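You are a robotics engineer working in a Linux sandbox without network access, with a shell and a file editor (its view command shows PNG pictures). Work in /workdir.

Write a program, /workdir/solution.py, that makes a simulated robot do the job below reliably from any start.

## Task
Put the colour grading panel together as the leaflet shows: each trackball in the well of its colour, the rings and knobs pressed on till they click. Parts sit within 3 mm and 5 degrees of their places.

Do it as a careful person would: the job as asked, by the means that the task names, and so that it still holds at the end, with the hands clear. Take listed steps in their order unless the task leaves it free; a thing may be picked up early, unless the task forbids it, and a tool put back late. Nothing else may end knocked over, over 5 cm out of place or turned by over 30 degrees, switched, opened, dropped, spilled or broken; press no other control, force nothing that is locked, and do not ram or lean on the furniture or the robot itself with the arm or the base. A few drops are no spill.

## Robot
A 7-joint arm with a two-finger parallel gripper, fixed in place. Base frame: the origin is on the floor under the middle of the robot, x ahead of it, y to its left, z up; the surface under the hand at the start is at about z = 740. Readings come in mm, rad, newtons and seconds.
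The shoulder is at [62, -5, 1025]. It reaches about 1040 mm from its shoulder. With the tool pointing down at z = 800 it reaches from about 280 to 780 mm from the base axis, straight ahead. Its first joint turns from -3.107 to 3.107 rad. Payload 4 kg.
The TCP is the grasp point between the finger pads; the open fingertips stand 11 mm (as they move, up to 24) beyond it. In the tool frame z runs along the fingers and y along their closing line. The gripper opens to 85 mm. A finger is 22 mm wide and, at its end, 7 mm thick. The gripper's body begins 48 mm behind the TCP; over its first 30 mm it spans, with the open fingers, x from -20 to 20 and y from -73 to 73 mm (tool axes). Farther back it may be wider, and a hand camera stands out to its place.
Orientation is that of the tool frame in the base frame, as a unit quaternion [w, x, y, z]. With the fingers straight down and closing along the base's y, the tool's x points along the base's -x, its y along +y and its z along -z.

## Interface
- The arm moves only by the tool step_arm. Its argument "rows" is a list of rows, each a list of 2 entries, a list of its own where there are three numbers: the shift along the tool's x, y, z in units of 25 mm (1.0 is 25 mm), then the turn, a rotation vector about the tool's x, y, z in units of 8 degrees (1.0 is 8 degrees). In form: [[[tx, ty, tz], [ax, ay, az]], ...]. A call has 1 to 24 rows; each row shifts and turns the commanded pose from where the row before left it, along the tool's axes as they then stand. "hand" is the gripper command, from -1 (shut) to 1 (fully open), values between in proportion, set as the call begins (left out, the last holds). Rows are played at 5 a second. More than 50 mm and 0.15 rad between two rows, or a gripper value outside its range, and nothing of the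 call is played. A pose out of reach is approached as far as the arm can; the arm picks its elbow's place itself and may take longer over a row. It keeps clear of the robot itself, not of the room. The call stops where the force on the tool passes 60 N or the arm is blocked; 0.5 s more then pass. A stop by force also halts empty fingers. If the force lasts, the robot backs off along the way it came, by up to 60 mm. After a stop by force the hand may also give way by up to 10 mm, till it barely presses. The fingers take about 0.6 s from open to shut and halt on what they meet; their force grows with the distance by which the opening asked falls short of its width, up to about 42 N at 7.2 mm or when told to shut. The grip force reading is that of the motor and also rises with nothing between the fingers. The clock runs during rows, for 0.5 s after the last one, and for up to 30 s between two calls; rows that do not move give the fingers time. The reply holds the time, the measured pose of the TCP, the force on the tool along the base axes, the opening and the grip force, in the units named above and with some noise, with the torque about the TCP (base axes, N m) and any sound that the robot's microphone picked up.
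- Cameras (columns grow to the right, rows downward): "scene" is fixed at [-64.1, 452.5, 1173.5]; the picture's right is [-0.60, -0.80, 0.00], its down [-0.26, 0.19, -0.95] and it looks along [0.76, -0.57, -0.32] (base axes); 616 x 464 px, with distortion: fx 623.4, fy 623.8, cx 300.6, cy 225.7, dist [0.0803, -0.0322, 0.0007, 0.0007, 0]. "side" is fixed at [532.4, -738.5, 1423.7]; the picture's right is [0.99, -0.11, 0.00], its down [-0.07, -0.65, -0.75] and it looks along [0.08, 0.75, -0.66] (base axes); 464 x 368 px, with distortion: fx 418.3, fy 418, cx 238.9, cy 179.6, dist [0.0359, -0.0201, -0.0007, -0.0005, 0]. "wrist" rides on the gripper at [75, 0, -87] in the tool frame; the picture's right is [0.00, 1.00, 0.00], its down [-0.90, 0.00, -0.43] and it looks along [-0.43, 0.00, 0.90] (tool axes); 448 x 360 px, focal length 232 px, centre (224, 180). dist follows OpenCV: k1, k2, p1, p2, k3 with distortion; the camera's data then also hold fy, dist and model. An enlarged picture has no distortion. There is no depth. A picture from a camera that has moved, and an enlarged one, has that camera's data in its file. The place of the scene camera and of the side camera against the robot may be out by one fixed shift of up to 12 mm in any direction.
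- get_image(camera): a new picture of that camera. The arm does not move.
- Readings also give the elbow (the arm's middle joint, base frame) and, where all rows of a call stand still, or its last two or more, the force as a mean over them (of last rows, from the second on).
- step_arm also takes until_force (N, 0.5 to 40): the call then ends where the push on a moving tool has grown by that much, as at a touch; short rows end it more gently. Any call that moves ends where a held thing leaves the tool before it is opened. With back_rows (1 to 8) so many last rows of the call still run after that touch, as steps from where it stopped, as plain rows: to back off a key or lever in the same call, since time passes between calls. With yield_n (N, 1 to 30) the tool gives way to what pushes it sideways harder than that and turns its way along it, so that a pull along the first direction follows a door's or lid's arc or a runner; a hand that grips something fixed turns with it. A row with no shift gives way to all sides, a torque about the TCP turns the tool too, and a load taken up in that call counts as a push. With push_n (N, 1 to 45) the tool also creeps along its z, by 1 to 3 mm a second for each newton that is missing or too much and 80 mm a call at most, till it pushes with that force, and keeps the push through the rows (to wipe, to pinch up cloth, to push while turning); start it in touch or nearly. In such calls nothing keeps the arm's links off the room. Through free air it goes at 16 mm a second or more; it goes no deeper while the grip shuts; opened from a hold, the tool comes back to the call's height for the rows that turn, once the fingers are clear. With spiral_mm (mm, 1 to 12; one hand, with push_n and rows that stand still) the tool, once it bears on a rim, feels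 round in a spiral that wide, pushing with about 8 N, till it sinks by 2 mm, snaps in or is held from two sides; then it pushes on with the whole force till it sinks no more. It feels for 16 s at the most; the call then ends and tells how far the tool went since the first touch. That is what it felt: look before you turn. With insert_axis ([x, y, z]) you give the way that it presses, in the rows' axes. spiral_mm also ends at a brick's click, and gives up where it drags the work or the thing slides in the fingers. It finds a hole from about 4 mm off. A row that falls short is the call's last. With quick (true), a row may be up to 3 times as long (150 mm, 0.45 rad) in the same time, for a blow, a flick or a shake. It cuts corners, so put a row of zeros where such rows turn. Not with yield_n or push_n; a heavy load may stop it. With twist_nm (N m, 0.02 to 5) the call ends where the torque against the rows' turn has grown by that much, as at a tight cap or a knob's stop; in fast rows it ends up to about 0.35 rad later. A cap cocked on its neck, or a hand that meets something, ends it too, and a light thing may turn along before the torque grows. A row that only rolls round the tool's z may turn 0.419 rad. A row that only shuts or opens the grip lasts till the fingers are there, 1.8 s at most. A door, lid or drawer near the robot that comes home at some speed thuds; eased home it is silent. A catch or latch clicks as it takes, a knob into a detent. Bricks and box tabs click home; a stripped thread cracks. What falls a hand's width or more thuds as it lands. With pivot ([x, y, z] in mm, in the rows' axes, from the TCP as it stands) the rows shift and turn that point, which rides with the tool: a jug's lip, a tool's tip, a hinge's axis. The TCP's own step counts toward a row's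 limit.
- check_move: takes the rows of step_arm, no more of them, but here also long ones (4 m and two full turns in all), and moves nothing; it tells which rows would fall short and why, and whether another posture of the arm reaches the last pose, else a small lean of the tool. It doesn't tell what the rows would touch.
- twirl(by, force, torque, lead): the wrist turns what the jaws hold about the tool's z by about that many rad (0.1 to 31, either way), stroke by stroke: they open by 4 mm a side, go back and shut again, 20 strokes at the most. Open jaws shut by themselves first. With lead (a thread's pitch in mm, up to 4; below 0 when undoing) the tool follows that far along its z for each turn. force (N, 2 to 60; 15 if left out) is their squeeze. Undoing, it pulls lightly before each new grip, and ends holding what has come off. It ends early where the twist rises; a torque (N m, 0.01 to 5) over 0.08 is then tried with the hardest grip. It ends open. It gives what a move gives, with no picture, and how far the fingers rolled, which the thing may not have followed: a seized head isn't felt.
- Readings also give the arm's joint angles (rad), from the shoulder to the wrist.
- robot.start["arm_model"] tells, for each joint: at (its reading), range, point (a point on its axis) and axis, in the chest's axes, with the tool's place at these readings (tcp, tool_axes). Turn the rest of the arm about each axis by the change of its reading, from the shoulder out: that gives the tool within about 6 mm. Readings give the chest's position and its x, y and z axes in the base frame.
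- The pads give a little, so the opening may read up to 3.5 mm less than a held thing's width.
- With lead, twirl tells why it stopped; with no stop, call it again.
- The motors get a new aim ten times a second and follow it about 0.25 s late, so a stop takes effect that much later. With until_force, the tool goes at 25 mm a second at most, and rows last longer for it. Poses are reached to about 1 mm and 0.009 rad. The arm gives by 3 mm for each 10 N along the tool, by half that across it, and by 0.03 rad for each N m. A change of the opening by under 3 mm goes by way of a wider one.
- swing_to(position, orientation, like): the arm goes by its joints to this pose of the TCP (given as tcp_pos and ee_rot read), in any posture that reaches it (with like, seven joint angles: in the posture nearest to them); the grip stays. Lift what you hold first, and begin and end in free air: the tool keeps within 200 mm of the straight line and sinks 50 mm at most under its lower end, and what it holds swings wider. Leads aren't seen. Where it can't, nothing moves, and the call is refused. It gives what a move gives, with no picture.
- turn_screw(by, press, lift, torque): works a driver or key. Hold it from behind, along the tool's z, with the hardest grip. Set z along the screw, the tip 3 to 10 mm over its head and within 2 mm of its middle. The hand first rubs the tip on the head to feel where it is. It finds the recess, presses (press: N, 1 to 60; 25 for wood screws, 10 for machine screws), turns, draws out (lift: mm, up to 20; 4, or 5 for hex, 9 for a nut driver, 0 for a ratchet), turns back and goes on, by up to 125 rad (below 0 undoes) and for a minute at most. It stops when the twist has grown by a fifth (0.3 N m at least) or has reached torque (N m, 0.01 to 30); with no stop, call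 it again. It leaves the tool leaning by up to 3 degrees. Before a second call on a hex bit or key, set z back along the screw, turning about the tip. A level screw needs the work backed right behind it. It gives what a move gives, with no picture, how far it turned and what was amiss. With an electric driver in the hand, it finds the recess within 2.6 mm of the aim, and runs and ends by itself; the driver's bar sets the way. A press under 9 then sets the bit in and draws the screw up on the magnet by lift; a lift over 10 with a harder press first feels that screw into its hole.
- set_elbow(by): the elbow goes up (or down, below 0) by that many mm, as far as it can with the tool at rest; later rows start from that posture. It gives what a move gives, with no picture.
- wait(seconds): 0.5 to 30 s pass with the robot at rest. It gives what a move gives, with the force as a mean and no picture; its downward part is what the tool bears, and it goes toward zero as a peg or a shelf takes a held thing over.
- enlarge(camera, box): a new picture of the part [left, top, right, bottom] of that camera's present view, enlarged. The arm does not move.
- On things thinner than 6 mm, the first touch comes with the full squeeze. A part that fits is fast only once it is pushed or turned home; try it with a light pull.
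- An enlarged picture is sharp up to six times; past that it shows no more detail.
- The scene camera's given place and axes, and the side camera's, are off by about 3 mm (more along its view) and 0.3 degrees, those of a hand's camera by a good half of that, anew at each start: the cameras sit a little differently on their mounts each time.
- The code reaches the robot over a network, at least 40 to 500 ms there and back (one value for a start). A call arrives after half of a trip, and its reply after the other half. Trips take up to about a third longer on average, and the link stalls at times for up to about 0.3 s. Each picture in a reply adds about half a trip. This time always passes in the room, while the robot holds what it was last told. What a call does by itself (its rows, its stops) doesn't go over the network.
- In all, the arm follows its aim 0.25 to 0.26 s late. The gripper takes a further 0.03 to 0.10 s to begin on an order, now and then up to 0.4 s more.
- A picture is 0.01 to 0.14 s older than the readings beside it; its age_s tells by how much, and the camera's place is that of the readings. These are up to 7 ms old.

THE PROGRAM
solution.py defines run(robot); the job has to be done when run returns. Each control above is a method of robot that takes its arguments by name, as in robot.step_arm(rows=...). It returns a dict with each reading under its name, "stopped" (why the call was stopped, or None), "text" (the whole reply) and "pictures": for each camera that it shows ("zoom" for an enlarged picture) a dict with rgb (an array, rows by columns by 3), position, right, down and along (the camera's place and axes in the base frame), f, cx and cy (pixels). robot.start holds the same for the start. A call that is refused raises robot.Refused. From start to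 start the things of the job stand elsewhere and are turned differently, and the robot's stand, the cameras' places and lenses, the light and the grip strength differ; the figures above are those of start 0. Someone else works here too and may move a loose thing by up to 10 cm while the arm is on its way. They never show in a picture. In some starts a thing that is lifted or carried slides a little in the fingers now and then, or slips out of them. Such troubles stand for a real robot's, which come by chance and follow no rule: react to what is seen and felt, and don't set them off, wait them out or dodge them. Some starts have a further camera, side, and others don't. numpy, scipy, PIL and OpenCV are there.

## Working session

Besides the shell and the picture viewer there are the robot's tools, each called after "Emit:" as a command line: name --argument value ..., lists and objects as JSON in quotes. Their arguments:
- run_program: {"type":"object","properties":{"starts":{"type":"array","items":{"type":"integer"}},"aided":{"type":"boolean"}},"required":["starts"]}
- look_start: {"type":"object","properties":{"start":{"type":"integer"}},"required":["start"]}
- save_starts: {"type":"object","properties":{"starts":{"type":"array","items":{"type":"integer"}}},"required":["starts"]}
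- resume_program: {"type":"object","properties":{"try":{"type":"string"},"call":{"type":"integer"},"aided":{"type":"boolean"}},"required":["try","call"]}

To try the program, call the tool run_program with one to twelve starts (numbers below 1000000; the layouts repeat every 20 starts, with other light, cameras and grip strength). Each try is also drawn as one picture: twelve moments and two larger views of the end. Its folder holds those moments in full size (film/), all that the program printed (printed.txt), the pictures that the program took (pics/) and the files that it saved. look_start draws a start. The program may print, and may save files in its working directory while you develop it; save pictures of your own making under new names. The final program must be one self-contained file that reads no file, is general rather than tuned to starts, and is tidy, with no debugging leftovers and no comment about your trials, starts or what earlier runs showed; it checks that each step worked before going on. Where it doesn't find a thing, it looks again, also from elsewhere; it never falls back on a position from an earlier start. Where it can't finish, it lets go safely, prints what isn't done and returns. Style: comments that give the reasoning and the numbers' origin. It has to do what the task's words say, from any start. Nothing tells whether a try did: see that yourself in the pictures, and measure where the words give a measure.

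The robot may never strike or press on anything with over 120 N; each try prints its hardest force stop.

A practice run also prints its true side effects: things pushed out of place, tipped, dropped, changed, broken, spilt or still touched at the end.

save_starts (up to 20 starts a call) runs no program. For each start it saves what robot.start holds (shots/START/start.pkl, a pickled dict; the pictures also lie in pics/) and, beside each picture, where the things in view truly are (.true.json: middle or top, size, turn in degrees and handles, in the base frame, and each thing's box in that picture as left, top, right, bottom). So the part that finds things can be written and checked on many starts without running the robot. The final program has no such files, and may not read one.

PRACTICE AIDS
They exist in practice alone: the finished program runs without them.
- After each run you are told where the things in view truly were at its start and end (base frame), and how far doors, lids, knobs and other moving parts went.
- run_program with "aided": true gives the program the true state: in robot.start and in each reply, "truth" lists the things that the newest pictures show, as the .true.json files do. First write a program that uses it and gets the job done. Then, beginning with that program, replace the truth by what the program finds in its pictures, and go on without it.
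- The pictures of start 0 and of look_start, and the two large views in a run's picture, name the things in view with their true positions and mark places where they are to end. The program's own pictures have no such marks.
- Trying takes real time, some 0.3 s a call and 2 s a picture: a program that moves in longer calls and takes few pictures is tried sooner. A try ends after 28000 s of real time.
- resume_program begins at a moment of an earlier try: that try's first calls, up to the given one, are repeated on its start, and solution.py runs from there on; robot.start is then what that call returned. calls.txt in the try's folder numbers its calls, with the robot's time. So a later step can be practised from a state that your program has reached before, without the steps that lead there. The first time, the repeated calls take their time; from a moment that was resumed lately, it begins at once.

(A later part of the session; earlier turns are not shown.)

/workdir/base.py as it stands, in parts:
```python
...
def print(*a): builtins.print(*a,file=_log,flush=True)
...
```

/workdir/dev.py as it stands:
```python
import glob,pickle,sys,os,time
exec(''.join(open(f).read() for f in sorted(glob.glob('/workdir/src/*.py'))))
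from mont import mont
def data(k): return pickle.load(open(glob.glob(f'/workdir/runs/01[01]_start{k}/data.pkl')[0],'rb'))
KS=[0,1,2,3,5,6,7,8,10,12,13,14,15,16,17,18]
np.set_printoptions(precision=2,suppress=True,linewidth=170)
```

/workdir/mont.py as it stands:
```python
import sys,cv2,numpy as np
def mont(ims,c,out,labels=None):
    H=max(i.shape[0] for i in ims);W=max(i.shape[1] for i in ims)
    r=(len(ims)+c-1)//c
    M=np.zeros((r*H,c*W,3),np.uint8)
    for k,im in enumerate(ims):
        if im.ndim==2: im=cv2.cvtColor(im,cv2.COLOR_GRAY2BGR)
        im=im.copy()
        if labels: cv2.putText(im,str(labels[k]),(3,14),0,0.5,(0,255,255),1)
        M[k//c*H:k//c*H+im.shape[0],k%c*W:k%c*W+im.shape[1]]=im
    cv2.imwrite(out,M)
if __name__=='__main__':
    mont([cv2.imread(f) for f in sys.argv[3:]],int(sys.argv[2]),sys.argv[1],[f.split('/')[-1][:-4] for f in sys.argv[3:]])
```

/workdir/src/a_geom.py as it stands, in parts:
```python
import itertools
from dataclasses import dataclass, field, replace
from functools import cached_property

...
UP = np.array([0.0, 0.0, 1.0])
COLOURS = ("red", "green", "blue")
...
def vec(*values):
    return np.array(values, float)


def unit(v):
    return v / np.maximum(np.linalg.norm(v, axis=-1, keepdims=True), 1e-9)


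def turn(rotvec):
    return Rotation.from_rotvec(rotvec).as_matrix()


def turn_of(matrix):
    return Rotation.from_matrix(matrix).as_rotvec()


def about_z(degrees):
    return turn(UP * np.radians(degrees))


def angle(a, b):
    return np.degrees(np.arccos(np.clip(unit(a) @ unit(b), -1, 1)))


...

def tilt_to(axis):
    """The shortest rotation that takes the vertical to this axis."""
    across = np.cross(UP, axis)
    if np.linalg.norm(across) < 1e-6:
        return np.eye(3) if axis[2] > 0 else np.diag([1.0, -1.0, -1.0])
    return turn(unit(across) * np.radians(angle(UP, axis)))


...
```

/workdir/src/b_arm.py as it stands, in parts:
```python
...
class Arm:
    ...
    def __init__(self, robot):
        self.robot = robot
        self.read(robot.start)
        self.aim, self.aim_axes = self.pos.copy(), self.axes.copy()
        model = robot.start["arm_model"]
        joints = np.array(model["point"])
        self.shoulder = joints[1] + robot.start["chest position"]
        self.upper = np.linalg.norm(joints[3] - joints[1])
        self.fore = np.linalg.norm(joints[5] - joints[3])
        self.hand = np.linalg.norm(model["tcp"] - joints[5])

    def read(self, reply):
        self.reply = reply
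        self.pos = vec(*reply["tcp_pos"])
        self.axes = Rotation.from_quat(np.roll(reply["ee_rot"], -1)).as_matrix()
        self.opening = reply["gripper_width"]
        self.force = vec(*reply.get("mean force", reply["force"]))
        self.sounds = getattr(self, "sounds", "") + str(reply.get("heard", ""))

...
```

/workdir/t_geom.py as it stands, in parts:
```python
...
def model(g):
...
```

View /workdir/v/a.png

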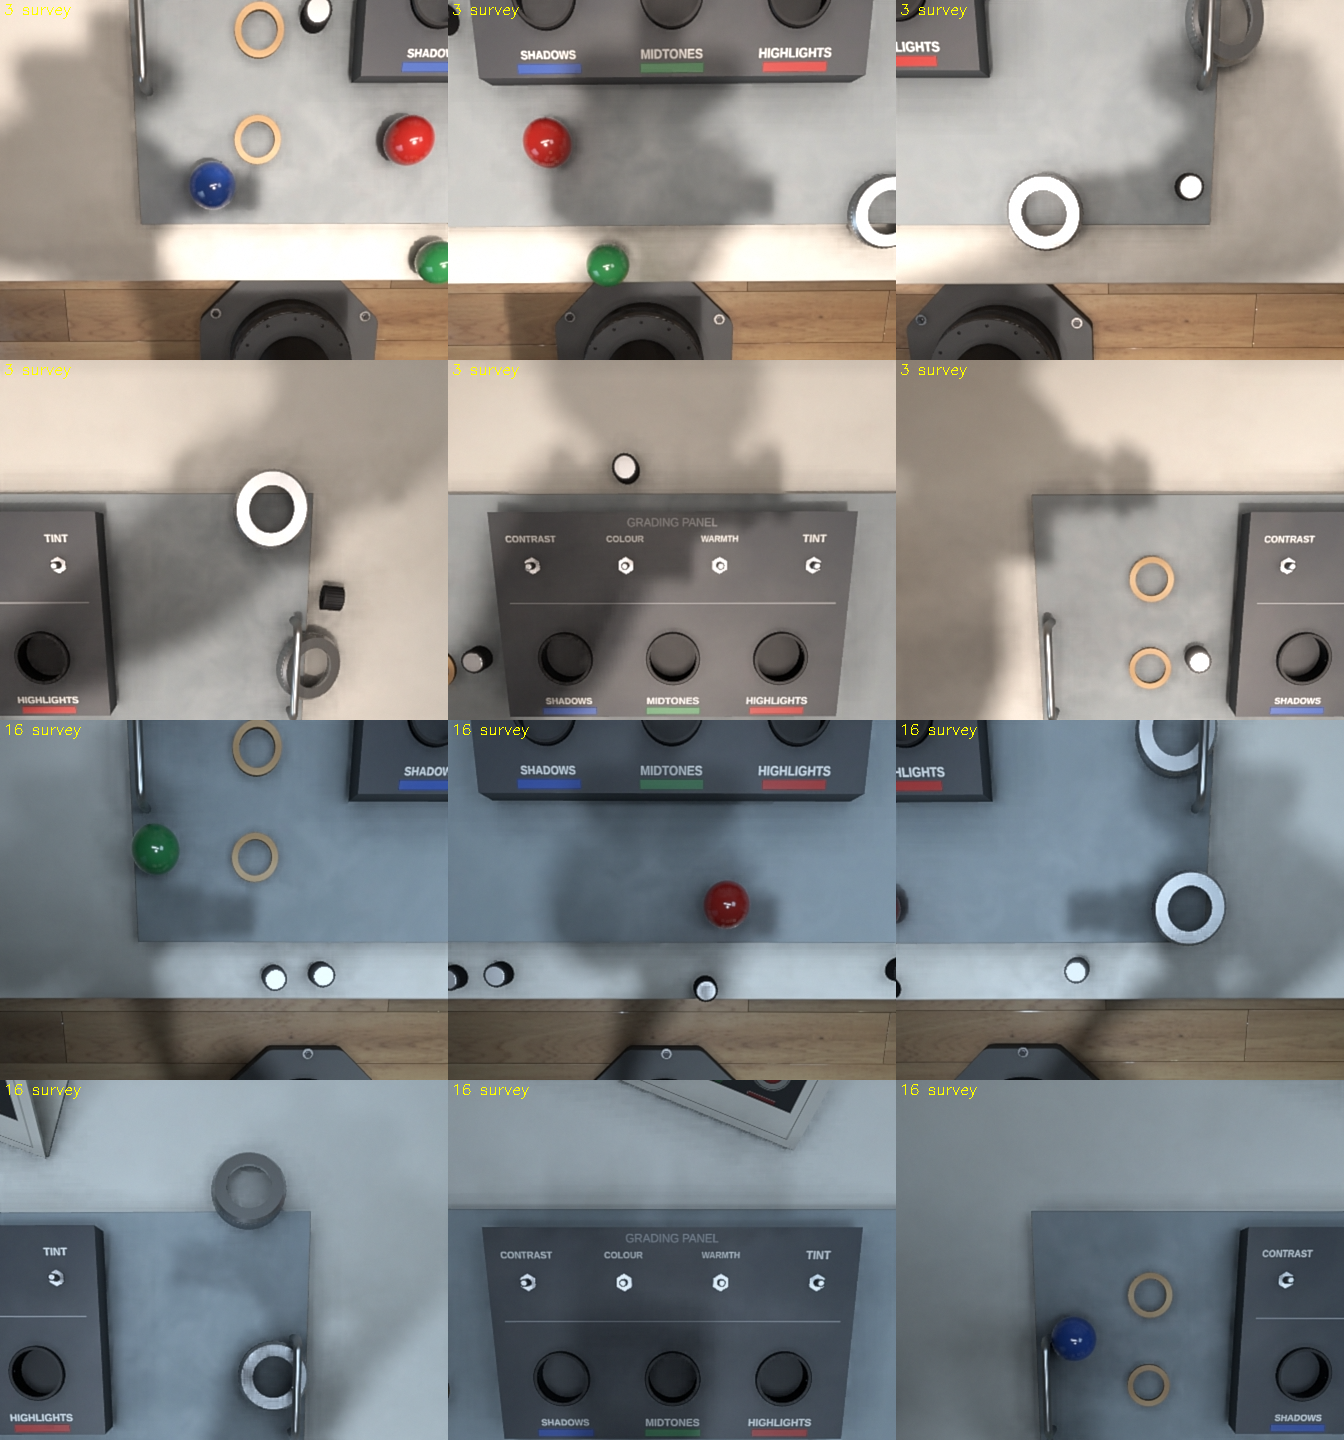

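View /workdir/v/b.png

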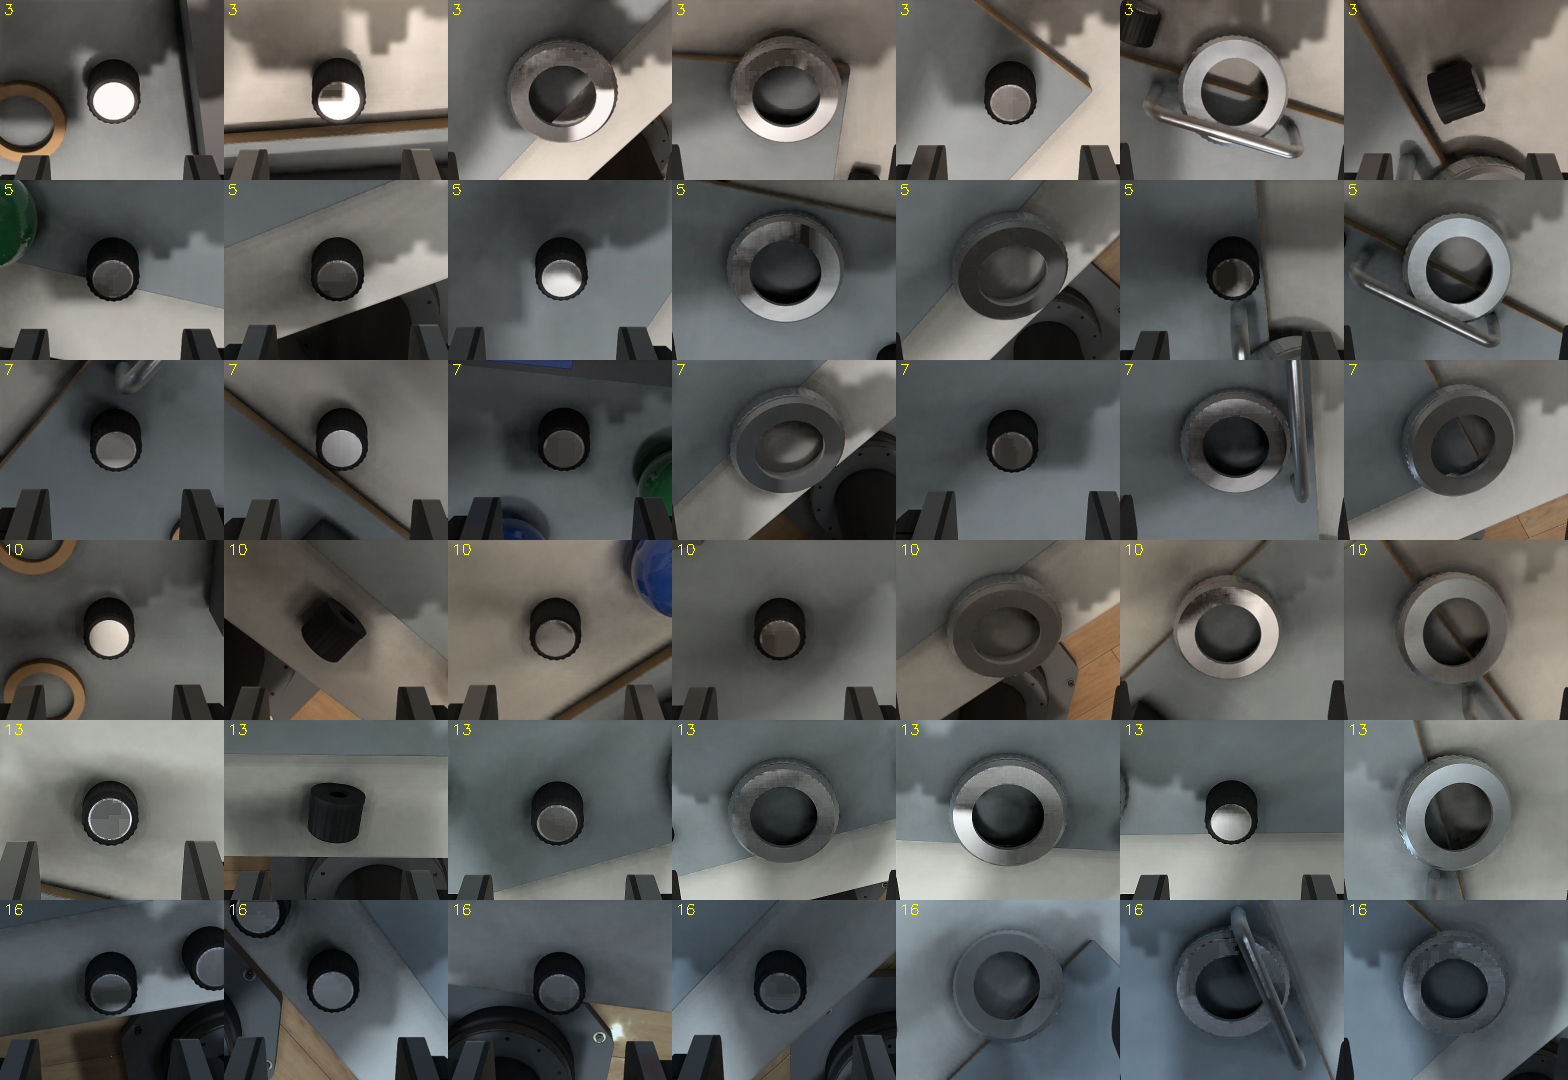

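```bash
cd /workdir && python - <<'E'
s=open('src/a_geom.py').read()
s=s.replace('''def tilt_to(axis):
    """The shortest rotation that takes the vertical to this axis."""
    across = np.cross(UP, axis)
    if np.linalg.norm(across) < 1e-6:
        return np.eye(3) if axis[2] > 0 else np.diag([1.0, -1.0, -1.0])
    return turn(unit(across) * np.radians(angle(UP, axis)))
''','''def dot(a, b):
    return (a * b).sum(-1)


def tilt_to(axis):
    """The shortest rotation that takes the vertical to this axis, or to each of several."""
    across = unit(np.cross(UP, axis) + [1e-8, 0, 0])
    return turn(across * np.arccos(np.clip(axis[..., 2:], -1, 1)))


def spokes(count):
    """Level unit vectors, evenly spread."""
    turns = np.arange(count) * 2 * np.pi / count
    return np.stack([np.cos(turns), np.sin(turns), np.zeros(count)], 1)
''')
s=s.replace("import itertools\n","import itertools\nfrom collections import namedtuple\n")
open('src/a_geom.py','w').write(s)
E
cat > src/c_pic.py <<'E'


# ---------------------------------------------------------------- pictures

# A run of edge points of a model. `image` names what shows the edge best; `sign` is 1 where that
# image rises toward `outward`, -1 where it falls and 0 where it may do either (bare metal).
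Stroke = namedtuple("Stroke", "image sign points outward along seen")


class Picture:
    """A picture with its camera. `fix` is a shift and a turn of the camera in its own axes."""

    def __init__(self, data, fix):
        self.data = data
        self.size = vec(*data["rgb"].shape[1::-1])
        self.given_axes = turn(turn_of(np.stack([data["right"], data["down"], data["along"]], 1)))
        self.hidden = np.zeros(data["rgb"].shape[:2], np.float32)
        self.fields = {}
        self.adjust(fix)

    def adjust(self, fix):
        self.eye = self.data["position"] + self.given_axes @ fix[:3]
        self.axes = self.given_axes @ turn(fix[3:])

    @cached_property
    def images(self):
        """Log colour, which turns light and shade into offsets, and what is derived from it.

        The 10 keeps the grain of black in check. A tint is the lead of one channel over both others.
        """
        log = np.log(self.data["rgb"].astype(np.float32) + 10)
        log -= np.median((log - log.mean(2, keepdims=True))[::4, ::4], axis=(0, 1))
        tints = {name: log[..., i] - np.delete(log, i, 2).max(2) for i, name in enumerate(COLOURS)}
        return {"colour": log, "grey": log.mean(2), "vivid": log.max(2) - log.min(2), **tints}

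    def project(self, points):
        seen = (points - self.eye) @ self.axes
        return self.data["f"] * seen[..., :2] / np.maximum(seen[..., 2:], 1.0) + [self.data["cx"], self.data["cy"]]

    def scale(self, point):
        """Pixels per mm at this point."""
        return self.data["f"] / max((point - self.eye) @ self.axes[:, 2], 1.0)

    def sample(self, image, pixels):
        grid = (pixels.reshape(-1, pixels.shape[-2], 2) - 0.5).astype(np.float32)
        values = cv2.remap(image, grid, None, cv2.INTER_LINEAR, borderMode=cv2.BORDER_REPLICATE)
        return values.reshape(pixels.shape[:-1] + image.shape[2:])

    def shows(self, pixels):
        inside = ((pixels > 2) & (pixels < self.size - 2)).all(-1)
        return inside & (self.sample(self.hidden, pixels) < 0.5)

    def hide(self, solids):
        """Mark what these convex solids, each given by points on it, cover."""
        for points in solids:
            hull = cv2.convexHull(np.clip(self.project(points), -9000, 9000).astype(np.int32))
            cv2.fillConvexPoly(self.hidden, hull, 1.0)

    def flatten(self, name, grid):
        """An image as seen from straight above on a level grid of points, and where that is valid."""
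        pixels = self.project(grid)
        coarse = np.linalg.norm(grid[0, 1] - grid[0, 0]) * self.scale(grid.mean((0, 1)))
        image = cv2.GaussianBlur(self.images[name], (0, 0), 0.4 * np.clip(coarse, 1, 8))
        return self.sample(image, pixels), self.shows(pixels)

    def normals(self, stroke):
        """The pixels of a stroke, and the unit normals there that point to its outward side."""
        pixels = self.project(stroke.points)
        normal = unit(self.project(stroke.points + 0.1 * stroke.along) - pixels)[..., ::-1] * [1, -1]
        side = dot(self.project(stroke.points + 0.1 * stroke.outward) - pixels, normal)
        return pixels, normal * np.where(side < 0, -1, 1)[..., None]

    def agreement(self, strokes, blur):
        """How well the picture's edges run along the strokes (1 at best), for one pose or many."""
        total = count = 0
        for stroke in strokes:
            key = stroke.image, blur
            if key not in self.fields:
                self.fields[key] = directions(self.images[stroke.image], blur, FAINT[stroke.image] / blur)
            pixels, normal = self.normals(stroke)
            gx, gy, cos2, sin2 = np.moveaxis(self.sample(self.fields[key], pixels), -1, 0)
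            nx, ny = np.moveaxis(normal, -1, 0)
            fit = stroke.sign * (gx * nx + gy * ny) if stroke.sign else cos2 * (nx**2 - ny**2) + 2 * sin2 * nx * ny
            # What is out of sight counts as a poor match, so that half a thing cannot win.
            total = total + (stroke.seen * np.where(self.shows(pixels), fit, 0.25)).sum(-1)
            count = count + stroke.seen.sum(-1)
        return total / np.maximum(count, 1)

    def edges(self, stroke, reach):
        """The strongest edge within `reach` px across the stroke: pixels, normals and weights."""
        pixels, normals = self.normals(stroke)
        steps = np.arange(-np.ceil(reach) - 1, np.ceil(reach) + 1.1, 0.5)
        lines = pixels[:, None] + steps[:, None] * normals[:, None]
        along = normals[:, None, ::-1] * [1, -1]
        values = sum(self.sample(self.images[stroke.image], lines + k * along) for k in (-1, 0, 1)) / 3
        slope = ndimage.gaussian_filter1d(values.reshape(*lines.shape[:2], -1), 1.6, 1, 1, mode="nearest")
        slope = stroke.sign * slope.mean(2) if stroke.sign else np.sqrt((slope ** 2).mean(2))
        peak = (slope[:, 1:-1] > slope[:, :-2]) & (slope[:, 1:-1] >= slope[:, 2:])
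        best = 1 + np.argmax(peak * slope[:, 1:-1] * np.exp(-0.5 * (steps[1:-1] / reach) ** 2), 1)
        low, mid, high = (slope[np.arange(len(best)), best + k] for k in (-1, 0, 1))
        offset = steps[best] + 0.25 * np.clip((high - low) / np.maximum(2 * mid - low - high, 1e-9), -1, 1)
        found = pixels + offset[:, None] * normals
        weight = np.clip(mid / FAINT[stroke.image] - 0.2, 0, 1) * peak.any(1)
        return found, normals, weight * stroke.seen * self.shows(found)


# The slope per pixel under which an edge counts as faint. Bare metal can all but match the board,
# so "colour" is set just over the grain; black plastic and paint always stand out well.
FAINT = {"colour": 0.012, "grey": 0.04, "vivid": 0.03, **dict.fromkeys(COLOURS, 0.04)}


def directions(image, blur, faint):
    """Per pixel the direction of the slope, and that direction doubled, which drops its sign."""
    smooth = cv2.GaussianBlur(image, (0, 0), blur).reshape(*image.shape[:2], -1)
    gy, gx = np.gradient(smooth, axis=(0, 1))
    power = (gx ** 2 + gy ** 2).mean(2) + faint ** 2
    return np.stack([gx.mean(2) / np.sqrt(power), gy.mean(2) / np.sqrt(power),
                     (gx ** 2 - gy ** 2).mean(2) / power, (2 * gx * gy).mean(2) / power], -1).astype(np.float32)


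def refine(pictures, outline, spread, reaches):
    """Fit a model to the edges near it. outline(x, picture) gives its strokes; x starts at zero.

    `spread` is how far each entry of x may plausibly go. Returns x and the share of the
    outline that then lies within a pixel of an edge.
    """
    def misses(x):
        return np.concatenate([dot(picture.project(stroke.points) - found, normals)
                               for picture, seen in zip(pictures, edges)
                               for stroke, (found, normals, _) in zip(outline(x, picture), seen)])

    x = np.zeros(len(spread))
    for reach in reaches:
        edges = [[picture.edges(stroke, reach) for stroke in outline(x, picture)] for picture in pictures]
        weights = np.concatenate([weight for seen in edges for _, _, weight in seen])
        miss = misses(x)
        slopes = np.stack([(misses(x + 1e-3 * step) - miss) / 1e-3 for step in np.diag(spread)], 1)
        move = np.zeros(len(x))
        for width in reach * vec(1, 0.5, 0.3, 0.2, 0.2):
            trust = weights / (1 + ((miss + slopes @ move) / width) ** 2)
            move = -np.linalg.solve(slopes.T * trust @ slopes + np.eye(len(x)), slopes.T * trust @ miss + x / spread)
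        x = x + move * spread
    shown = sum((stroke.seen & picture.shows(picture.project(stroke.points))).sum()
                for picture in pictures for stroke in outline(x, picture))
    return x, ((np.abs(misses(x)) < 1) & (weights > 0.2)).sum() / max(shown, 20)


def level_grid(centre, half, cell):
    """Points on a level square around `centre`; the first index runs along x, the second along y."""
    ticks = np.arange(-half, half + cell / 2, cell)
    return centre + np.stack([*np.meshgrid(ticks, ticks, indexing="ij"), np.zeros((len(ticks),) * 2)], -1)


def peaks(score, floor, apart, most):
    """Indices of the highest local maxima above `floor`, best first."""
    found = np.argwhere((score == ndimage.maximum_filter(score, apart)) & (score > floor))
    return [tuple(i) for i in sorted(found, key=lambda i: -score[tuple(i)])[:most]]
E
cat > src/d_panel.py <<'E'


# ---------------------------------------------------------------- the panel

# The kit's dimensions in mm, measured from pictures. The panel's frame has its origin in the middle
# of its top face, x from the wells toward the knob shafts and z up.
PANEL = vec(80, 135)
BOARD_MIDDLE, BOARD = vec(-45, 0), vec(140, 300)
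BOARD_Z, TABLE_Z = -28.0, -39.0
WELLS = [vec(-30, y, 0) for y in (85, 0, -85)]
SHAFTS = [vec(42, y, 0) for y in (105, 35, -35, -105)]
BAR_X, BAR = -74.5, vec(3.3, 22.2)
LINE_X, LINE = 13.5, vec(0.6, 125)
COLLAR_TOP, SHAFT_TOP = 4.5, 12.0
TABLE_GUESS = 740.0


def rectangle(middle, half, pitch):
    """Points along the sides of a level rectangle, clear of its corners, and their outward normals."""
    points, outward = [], []
    for i, side in itertools.product((0, 1), (-1, 1)):
        normal, along = side * np.eye(3)[i], np.eye(3)[1 - i]
        for t in np.linspace(-0.85, 0.85, int(2 * half[1 - i] / pitch)):
            points.append(vec(*middle, 0) + half[i] * normal + t * half[1 - i] * along)
            outward.append(normal)
    return np.array(points), np.array(outward)


PANEL_EDGES = [("colour", 0, *rectangle((0, 0), PANEL, 4)), ("grey", -1, *rectangle((LINE_X, 0), LINE, 4))] + [
    ("vivid", -1, *rectangle((BAR_X, well[1]), BAR, 2)) for well in WELLS]


@dataclass
class Panel:
    origin: np.ndarray
    yaw: float

    @cached_property
    def axes(self):
        return about_z(self.yaw)

    def world(self, local):
        return self.origin + local @ self.axes.T

    def local(self, world):
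        return (world - self.origin) @ self.axes

    def moved(self, by):
        return Panel(self.origin + by[:3], self.yaw + by[3])

    def outline(self):
        return [Stroke(image, sign, self.world(points), outward @ self.axes.T,
                       np.cross(UP, outward) @ self.axes.T, np.ones(len(points), bool))
                for image, sign, points, outward in PANEL_EDGES]

    def colours(self, pictures):
        """Each well's colour, read from the bar in front of it."""
        tints = np.zeros((3, 3))
        for picture, (i, well) in itertools.product(pictures, enumerate(WELLS)):
            pixels = picture.project(self.world(vec(BAR_X, well[1], 0) + np.outer(np.arange(-18, 19), [0, 1, 0])))
            tints[i] += [picture.sample(picture.images[name], pixels) @ picture.shows(pixels) for name in COLOURS]
        order = max(itertools.permutations(range(3)), key=lambda order: tints[range(3), order].sum())
        return [COLOURS[i] for i in order]


def spot_panel(picture):
    """Search a picture from above for the dark face with its three colour bars, at every yaw."""
    cell, height = 3.0, TABLE_GUESS - TABLE_Z
    ahead = picture.axes[:, 2]
    grid = level_grid(picture.eye + ahead * (height - picture.eye[2]) / ahead[2], 540, cell)
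    vivid, shown = picture.flatten("vivid", grid)
    thin = np.ones((5, 5), np.uint8)
    stripes = np.minimum(cv2.morphologyEx(vivid, cv2.MORPH_TOPHAT, thin) / 0.3, 1) * shown
    light = picture.flatten("grey", grid)[0]
    best = (-np.inf, None)
    for yaw in range(0, 360, 3):
        x, y, _ = np.moveaxis(level_grid(vec(0, 0, 0), 174, cell) @ about_z(yaw), -1, 0)
        bars = (np.abs(x - BAR_X) < 4) & (np.abs(np.abs(np.abs(y) - 42.5) - 42.5) < BAR[1])
        gaps = (np.abs(x - BAR_X) < 4) & (np.abs(np.abs(y) - 42.5) < 12)
        beyond = np.maximum(np.abs(x) - PANEL[0], np.abs(y) - PANEL[1])
        inner, outer = (beyond < 0) & (beyond > -12), (beyond > 0) & (beyond < 12)
        colour, step = (cv2.filter2D(image, -1, np.float32(plus / plus.sum() - minus / minus.sum()))
                        for image, plus, minus in ((stripes, bars, gaps), (light, outer, inner)))
        score = np.minimum(colour, 2 * step) + 0.3 * (colour + step)
        at = np.unravel_index(np.argmax(score), score.shape)
        if score[at] > best[0]:
            best = (score[at], Panel(grid[at], yaw))
    return best


def calibrate(panel, pictures):
    """Fit the panel's pose and the hand camera's mounting error together to views from all sides."""
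    def outline(x, picture):
        picture.adjust(x[4:])
        return panel.moved(x).outline()

    x, support = refine(pictures, outline, vec(20, 20, 20, 5, 5, 5, 5, 0.01, 0.01, 0.01), (10, 6, 3, 2, 1.5))
    return panel.moved(x), x[4:], support
E
cat > t_cal.py <<'E'
from dev import *
out={}
for k in KS:
    D=data(k); C=D['board']+[45,0,28]
    pics=[Picture(s['pic'],np.zeros(6)) for s in D['shots'] if s['tag'] in('calib','survey')]
    t=time.time(); p,fix,sup=calibrate(Panel(C+[3,-2,2],1.0),pics)
    print(k,p.origin-C,round(p.yaw,2),fix[:3],np.degrees(fix[3:]),round(sup,2),p.colours(pics),round(time.time()-t,1))
    out[k]=(p.origin,p.yaw,fix)
pickle.dump(out,open('cal.pkl','wb'))
E
python t_cal.py
```

```text
0 [0.34 2.26 0.6 ] 0.03 [-0.67  0.89 -2.67] [ 0.08 -0.07  0.17] 0.98 ['blue', 'green', 'red'] 1.9
1 [ 0.63 -0.99  0.32] 0.01 [0.12 0.98 1.6 ] [-0.18  0.04  0.08] 0.98 ['blue', 'green', 'red'] 1.2
2 [ 1.13  1.11 -0.18] 0.0 [-0.38 -0.3  -3.09] [-0.18  0.14 -0.19] 0.98 ['blue', 'green', 'red'] 1.1
3 [0.62 0.57 0.11] 0.03 [-1.08 -0.37  1.54] [0.02 0.06 0.08] 0.97 ['blue', 'green', 'red'] 1.1
5 [ 1.59 -0.63 -0.81] -0.0 [-0.73  0.72  1.8 ] [-0.11 -0.1   0.01] 0.98 ['blue', 'green', 'red'] 1.2
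6 [-0.15  1.75  0.56] 0.01 [ 0.86  1.08 -1.4 ] [0.19 0.14 0.08] 0.98 ['blue', 'green', 'red'] 1.1
7 [-0.58  1.12 -0.16] 0.03 [-1.07  2.67 -0.89] [-0.01  0.02 -0.1 ] 0.98 ['blue', 'green', 'red'] 1.1
8 [-1.37 -0.45  0.53] 0.02 [ 0.49 -0.27  0.16] [-0.04 -0.12  0.26] 0.98 ['blue', 'green', 'red'] 1.0
10 [-1.06 -1.46  0.32] 0.01 [-0.32  0.27 -3.74] [0.06 0.06 0.11] 0.97 ['blue', 'green', 'red'] 1.0
12 [1.44 0.6  0.15] 0.03 [ 0.03 -0.14  0.98] [-0.12 -0.1   0.3 ] 0.99 ['blue', 'green', 'red'] 1.0
13 [-1.13  0.28  0.32] 0.02 [ 0.06 -2.11  0.81] [0.09 0.1  0.07] 0.98 ['blue', 'green', 'red'] 1.0
14 [ 1.11  1.04 -0.02] 0.04 [ 0.64 -0.19 -2.01] [-0.26 -0.22  0.04] 0.96 ['blue', 'green', 'red'] 1.2
15 [-0.83 -1.41  0.44] 0.03 [-0.76  2.46  1.3 ] [-0.09  0.01 -0.1 ] 0.94 ['blue', 'green', 'red'] 1.3
16 [-1.1  -0.66 -0.28] 0.03 [ 0.72  2.04 -0.32] [ 0.12 -0.16 -0.05] 0.98 ['blue', 'green', 'red'] 1.2
17 [ 0.62  0.86 -0.27] -0.02 [-0.67 -0.85  1.45] [-0.02  0.04 -0.05] 0.98 ['blue', 'green', 'red'] 1.2
18 [ 1.1  -0.66  0.89] 0.0 [ 2.45 -0.19  2.46] [ 0.    0.12 -0.06] 0.98 ['blue', 'green', 'red'] 1.6
```

```bash
cd /workdir && ls runs/009_start4 runs/008_start4 runs/006_start0 | head -70; python -c "
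from dev import *
ims=[]
for k,i in [(3,15),(13,15),(13,9),(10,9)]:
    D=data(k); S=[s for s in D['shots'][9:]]
    print([s['tag'] for s in S])
def g(k,name,j): return [s for s in data(k)['shots'] if s['tag']==name][j]['pic']['rgb'][...,::-1]
gam=lambda im:(255*(im/255.)**0.6).astype(np.uint8)
ims=[g(3,'trackball ring',1),g(13,'trackball ring',2),g(7,'trackball ring',0),g(13,'panel knob',0),g(13,'panel knob',1),g(3,'panel knob',3)]
for f in ['009_start4/kh0','009_start4/kn20','009_start4/rn0']:
    ims.append(pickle.load(open(f'runs/{f}.pkl','rb'))['rgb'][...,::-1])
mont([gam(i) for i in ims],3,'v/a.png')
"
```

```text
runs/006_start0:
ballheld.pkl
ballheld.png
ballin.pkl
ballin.png
ballin2.pkl
ballin2.png
calls.txt
film
film.png
handle.pkl
handle.png
knobheld.pkl
knobheld.png
knobon.pkl
knobon.png
knobon2.pkl
knobon2.png
knobon3.pkl
knobon3.png
knobover.pkl
knobover.png
log.txt
panel.pkl
panel.png
pics
printed.txt
ringheld.pkl
ringheld.png
ringon.pkl
ringon.png
ringon2.pkl
ringon2.png
ringon3.pkl
ringon3.png
solution.py

runs/008_start4:
ballin.pkl
ballin.png
ballin2.pkl
ballin2.png
calls.txt
film
film.png
knobheld.pkl
knobheld.png
knobon.pkl
knobon.png
knobon2.pkl
knobon2.png
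knobon3.pkl
knobon3.png
knobover.pkl
knobover.png
log.txt
pics
printed.txt
ringheld.pkl
ringheld.png
ringon.pkl
ringon.png
ringon2.pkl
ringon2.png
ringon3.pkl
ringon3.png
solution.py

runs/009_start4:
calls.txt
['blue trackball', 'panel knob', 'red trackball', 'green trackball', 'panel knob', 'trackball ring', 'trackball ring', 'panel knob', 'trackball ring', 'panel knob']
['red trackball', 'blue trackball', 'panel knob', 'panel knob', 'green trackball', 'panel knob', 'trackball ring', 'trackball ring', 'panel knob', 'trackball ring']
['red trackball', 'blue trackball', 'panel knob', 'panel knob', 'green trackball', 'panel knob', 'trackball ring', 'trackball ring', 'panel knob', 'trackball ring']
['green trackball', 'panel knob', 'panel knob', 'red trackball', 'panel knob', 'blue trackball', 'panel knob', 'trackball ring', 'trackball ring', 'trackball ring']
```

View /workdir/v/a.png

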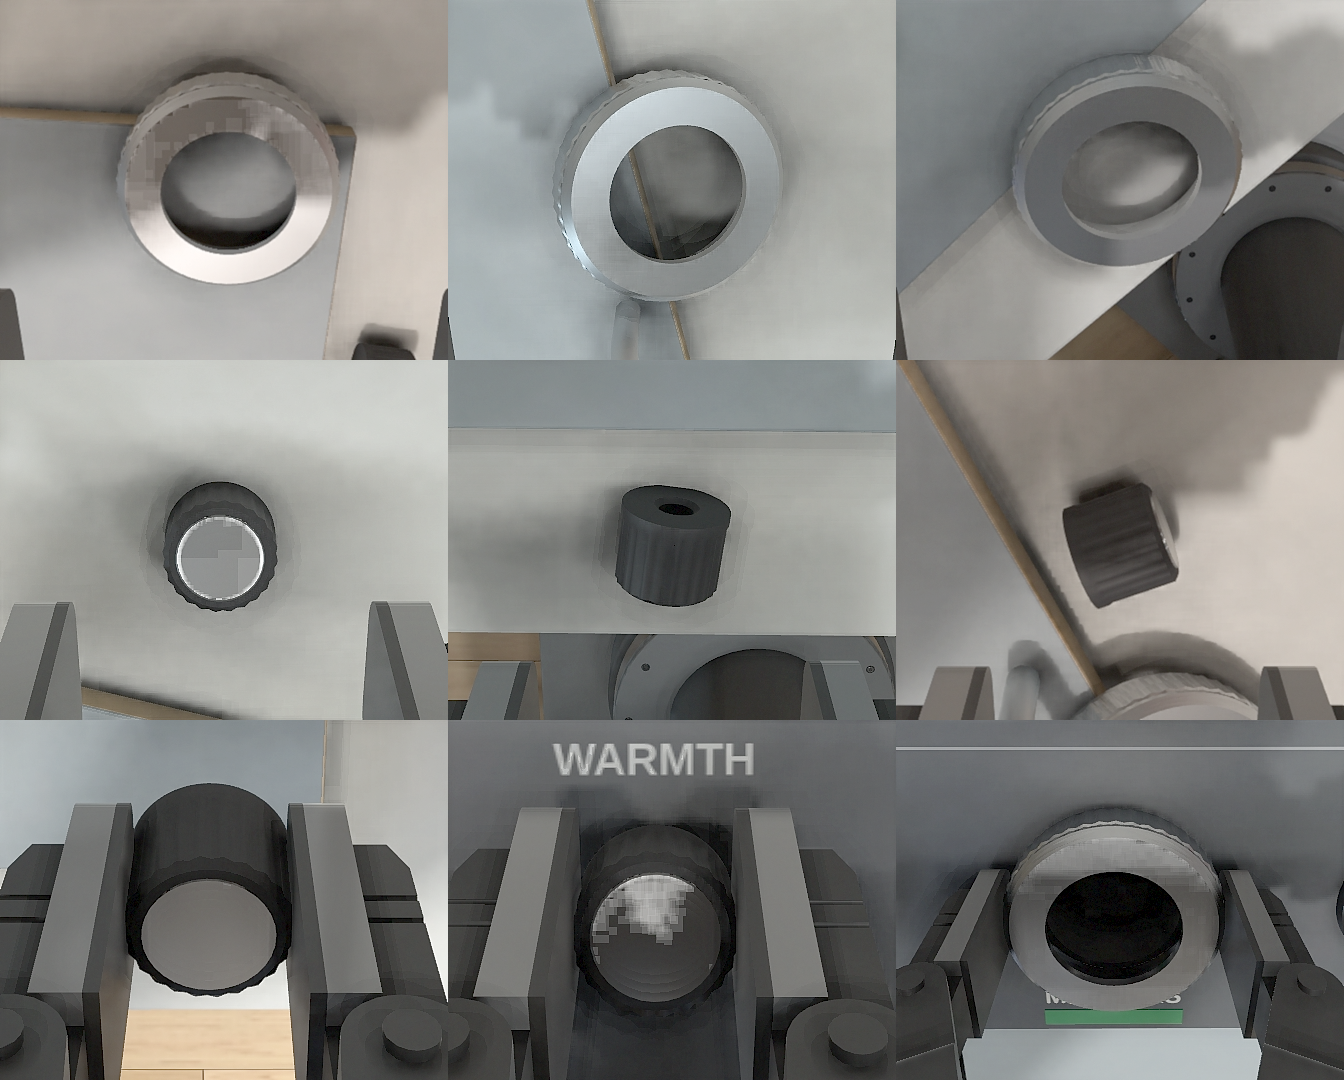

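```bash
cd /workdir && cat >> dev.py <<'E'
CAL=pickle.load(open('/workdir/cal.pkl','rb')) if os.path.exists('/workdir/cal.pkl') else None
def cal(k): o,y,f=CAL[k]; return Panel(o,y),f
def truths(D):
    seen=[]
    for s in D['shots'][::-1]:
        for t in s['truth']:
            if 'size' in t and t['size'][0]<100 and all(np.linalg.norm(vec(*t['centre'])-q['centre'])>8 for q in seen) and sum(q['name']==t['name'] for q in seen)<{'panel knob':4,'trackball ring':3}.get(t['name'],1): seen.append(t)
    return seen
def draw(pic,strokes,gamma=0.6,up=1):
    im=np.ascontiguousarray((255*(pic.data['rgb'][...,::-1]/255.)**gamma).astype(np.uint8))
    if up!=1: im=cv2.resize(im,None,fx=up,fy=up,interpolation=cv2.INTER_CUBIC)
    for s in strokes:
        for u,v in zip(pic.project(s.points),np.broadcast_to(s.seen,len(s.points))):
            if v and np.abs(u).max()<3000: cv2.circle(im,tuple(((u*up-0.5)*16).astype(int).tolist()),10,(0,255,255),-1,cv2.LINE_AA,4)
    return im
E
cat > t_prof.py <<'E'
from dev import *
S=spokes(64)
def circ(c,r,h,eye,img,sign,mode):
    p=c+r*S+h*UP; front=dot(S,unit(eye-p))
    seen={'all':front>-9,'front':front>0.12,'back':front<-0.1,'notback':front>-0.1}[mode]
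    return Stroke(img,sign,p,S,np.cross(UP,S),seen)
for name,g0,spec in [('trackball ring',vec(17,13,26.5,12.5,28.8,9,28.8,0.5),[('colour',0,'all'),('colour',0,'all'),('colour',0,'front'),('colour',0,'front')]),
                     ('panel knob',vec(7.8,17,9.8,15.3,10,0),[('grey',-1,'all'),('grey',1,'back'),('grey',1,'front')])]:
  R=[]
  for k in KS:
    D=data(k); panel,fix=cal(k); off=panel.origin-D['board']-[45,0,28]
    for t in truths(D):
        if t['name']!=name or t['tilt']: continue
        c=vec(*t['centre'][:2],t['foot_top_z'][0])+off
        pics=[Picture(s['pic'],fix) for s in D['shots']]
        pics=[p for p in pics if p.shows(p.project(c+30*S)).all() and p.scale(c)>1.2]
        def ol(x,p):
            g=g0+x[2:]; return [circ(c+[x[0],x[1],0],g[2*i],g[2*i+1],p.eye,*sp) for i,sp in enumerate(spec)]
        x,_=refine(pics,ol,np.r_[3,3,np.ones(len(g0))*0.05],(5,3))
        c=c+[x[0],x[1],0]; d=x[:2]
        x,sup=refine(pics,ol,np.r_[3,3,np.ones(len(g0))*1],(3,2,1.5))
        R.append(np.r_[d+x[:2],g0+x[2:],sup,len(pics)])
  R=np.array(R); print(name,len(R)); print(np.median(R,0)); print(np.percentile(R,75,0)-np.percentile(R,25,0))
E
python t_prof.py
```

```text
trackball ring 30
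[ 0.06 -0.05 17.12 12.01 26.54 13.34 28.81  9.04 28.78  0.58  0.91  2.  ]
[0.2  0.19 0.3  0.77 0.15 0.35 0.15 0.09 0.2  0.1  0.05 0.  ]Traceback (most recent call last):
  File "/workdir/t_prof.py", line 19, in <module>
    x,_=refine(pics,ol,np.r_[3,3,np.ones(len(g0))*0.05],(5,3))
        ~~~~~~^^^^^^^^^^^^^^^^^^^^^^^^^^^^^^^^^^^^^^^^^^^^^^^^
  File "<string>", line 316, in refine
ValueError: need at least one array to concatenate
```

```bash
cd /workdir && sed -i 's/        def ol(x,p):/        if len(pics)<2: continue\n        def ol(x,p):/' t_prof.py && python t_prof.py
```

```text
trackball ring 28
[ 0.06 -0.05 17.15 12.05 26.55 13.32 28.81  9.03 28.78  0.6   0.91  2.  ]
[0.18 0.17 0.31 0.86 0.15 0.37 0.17 0.1  0.2  0.1  0.05 0.  ]
panel knob 42
[-0.    0.03  7.75 17.2   9.99 15.76 10.4  -0.1   0.97  2.  ]
[0.18 0.25 0.13 0.61 0.09 0.49 0.14 0.47 0.05 1.  ]
```

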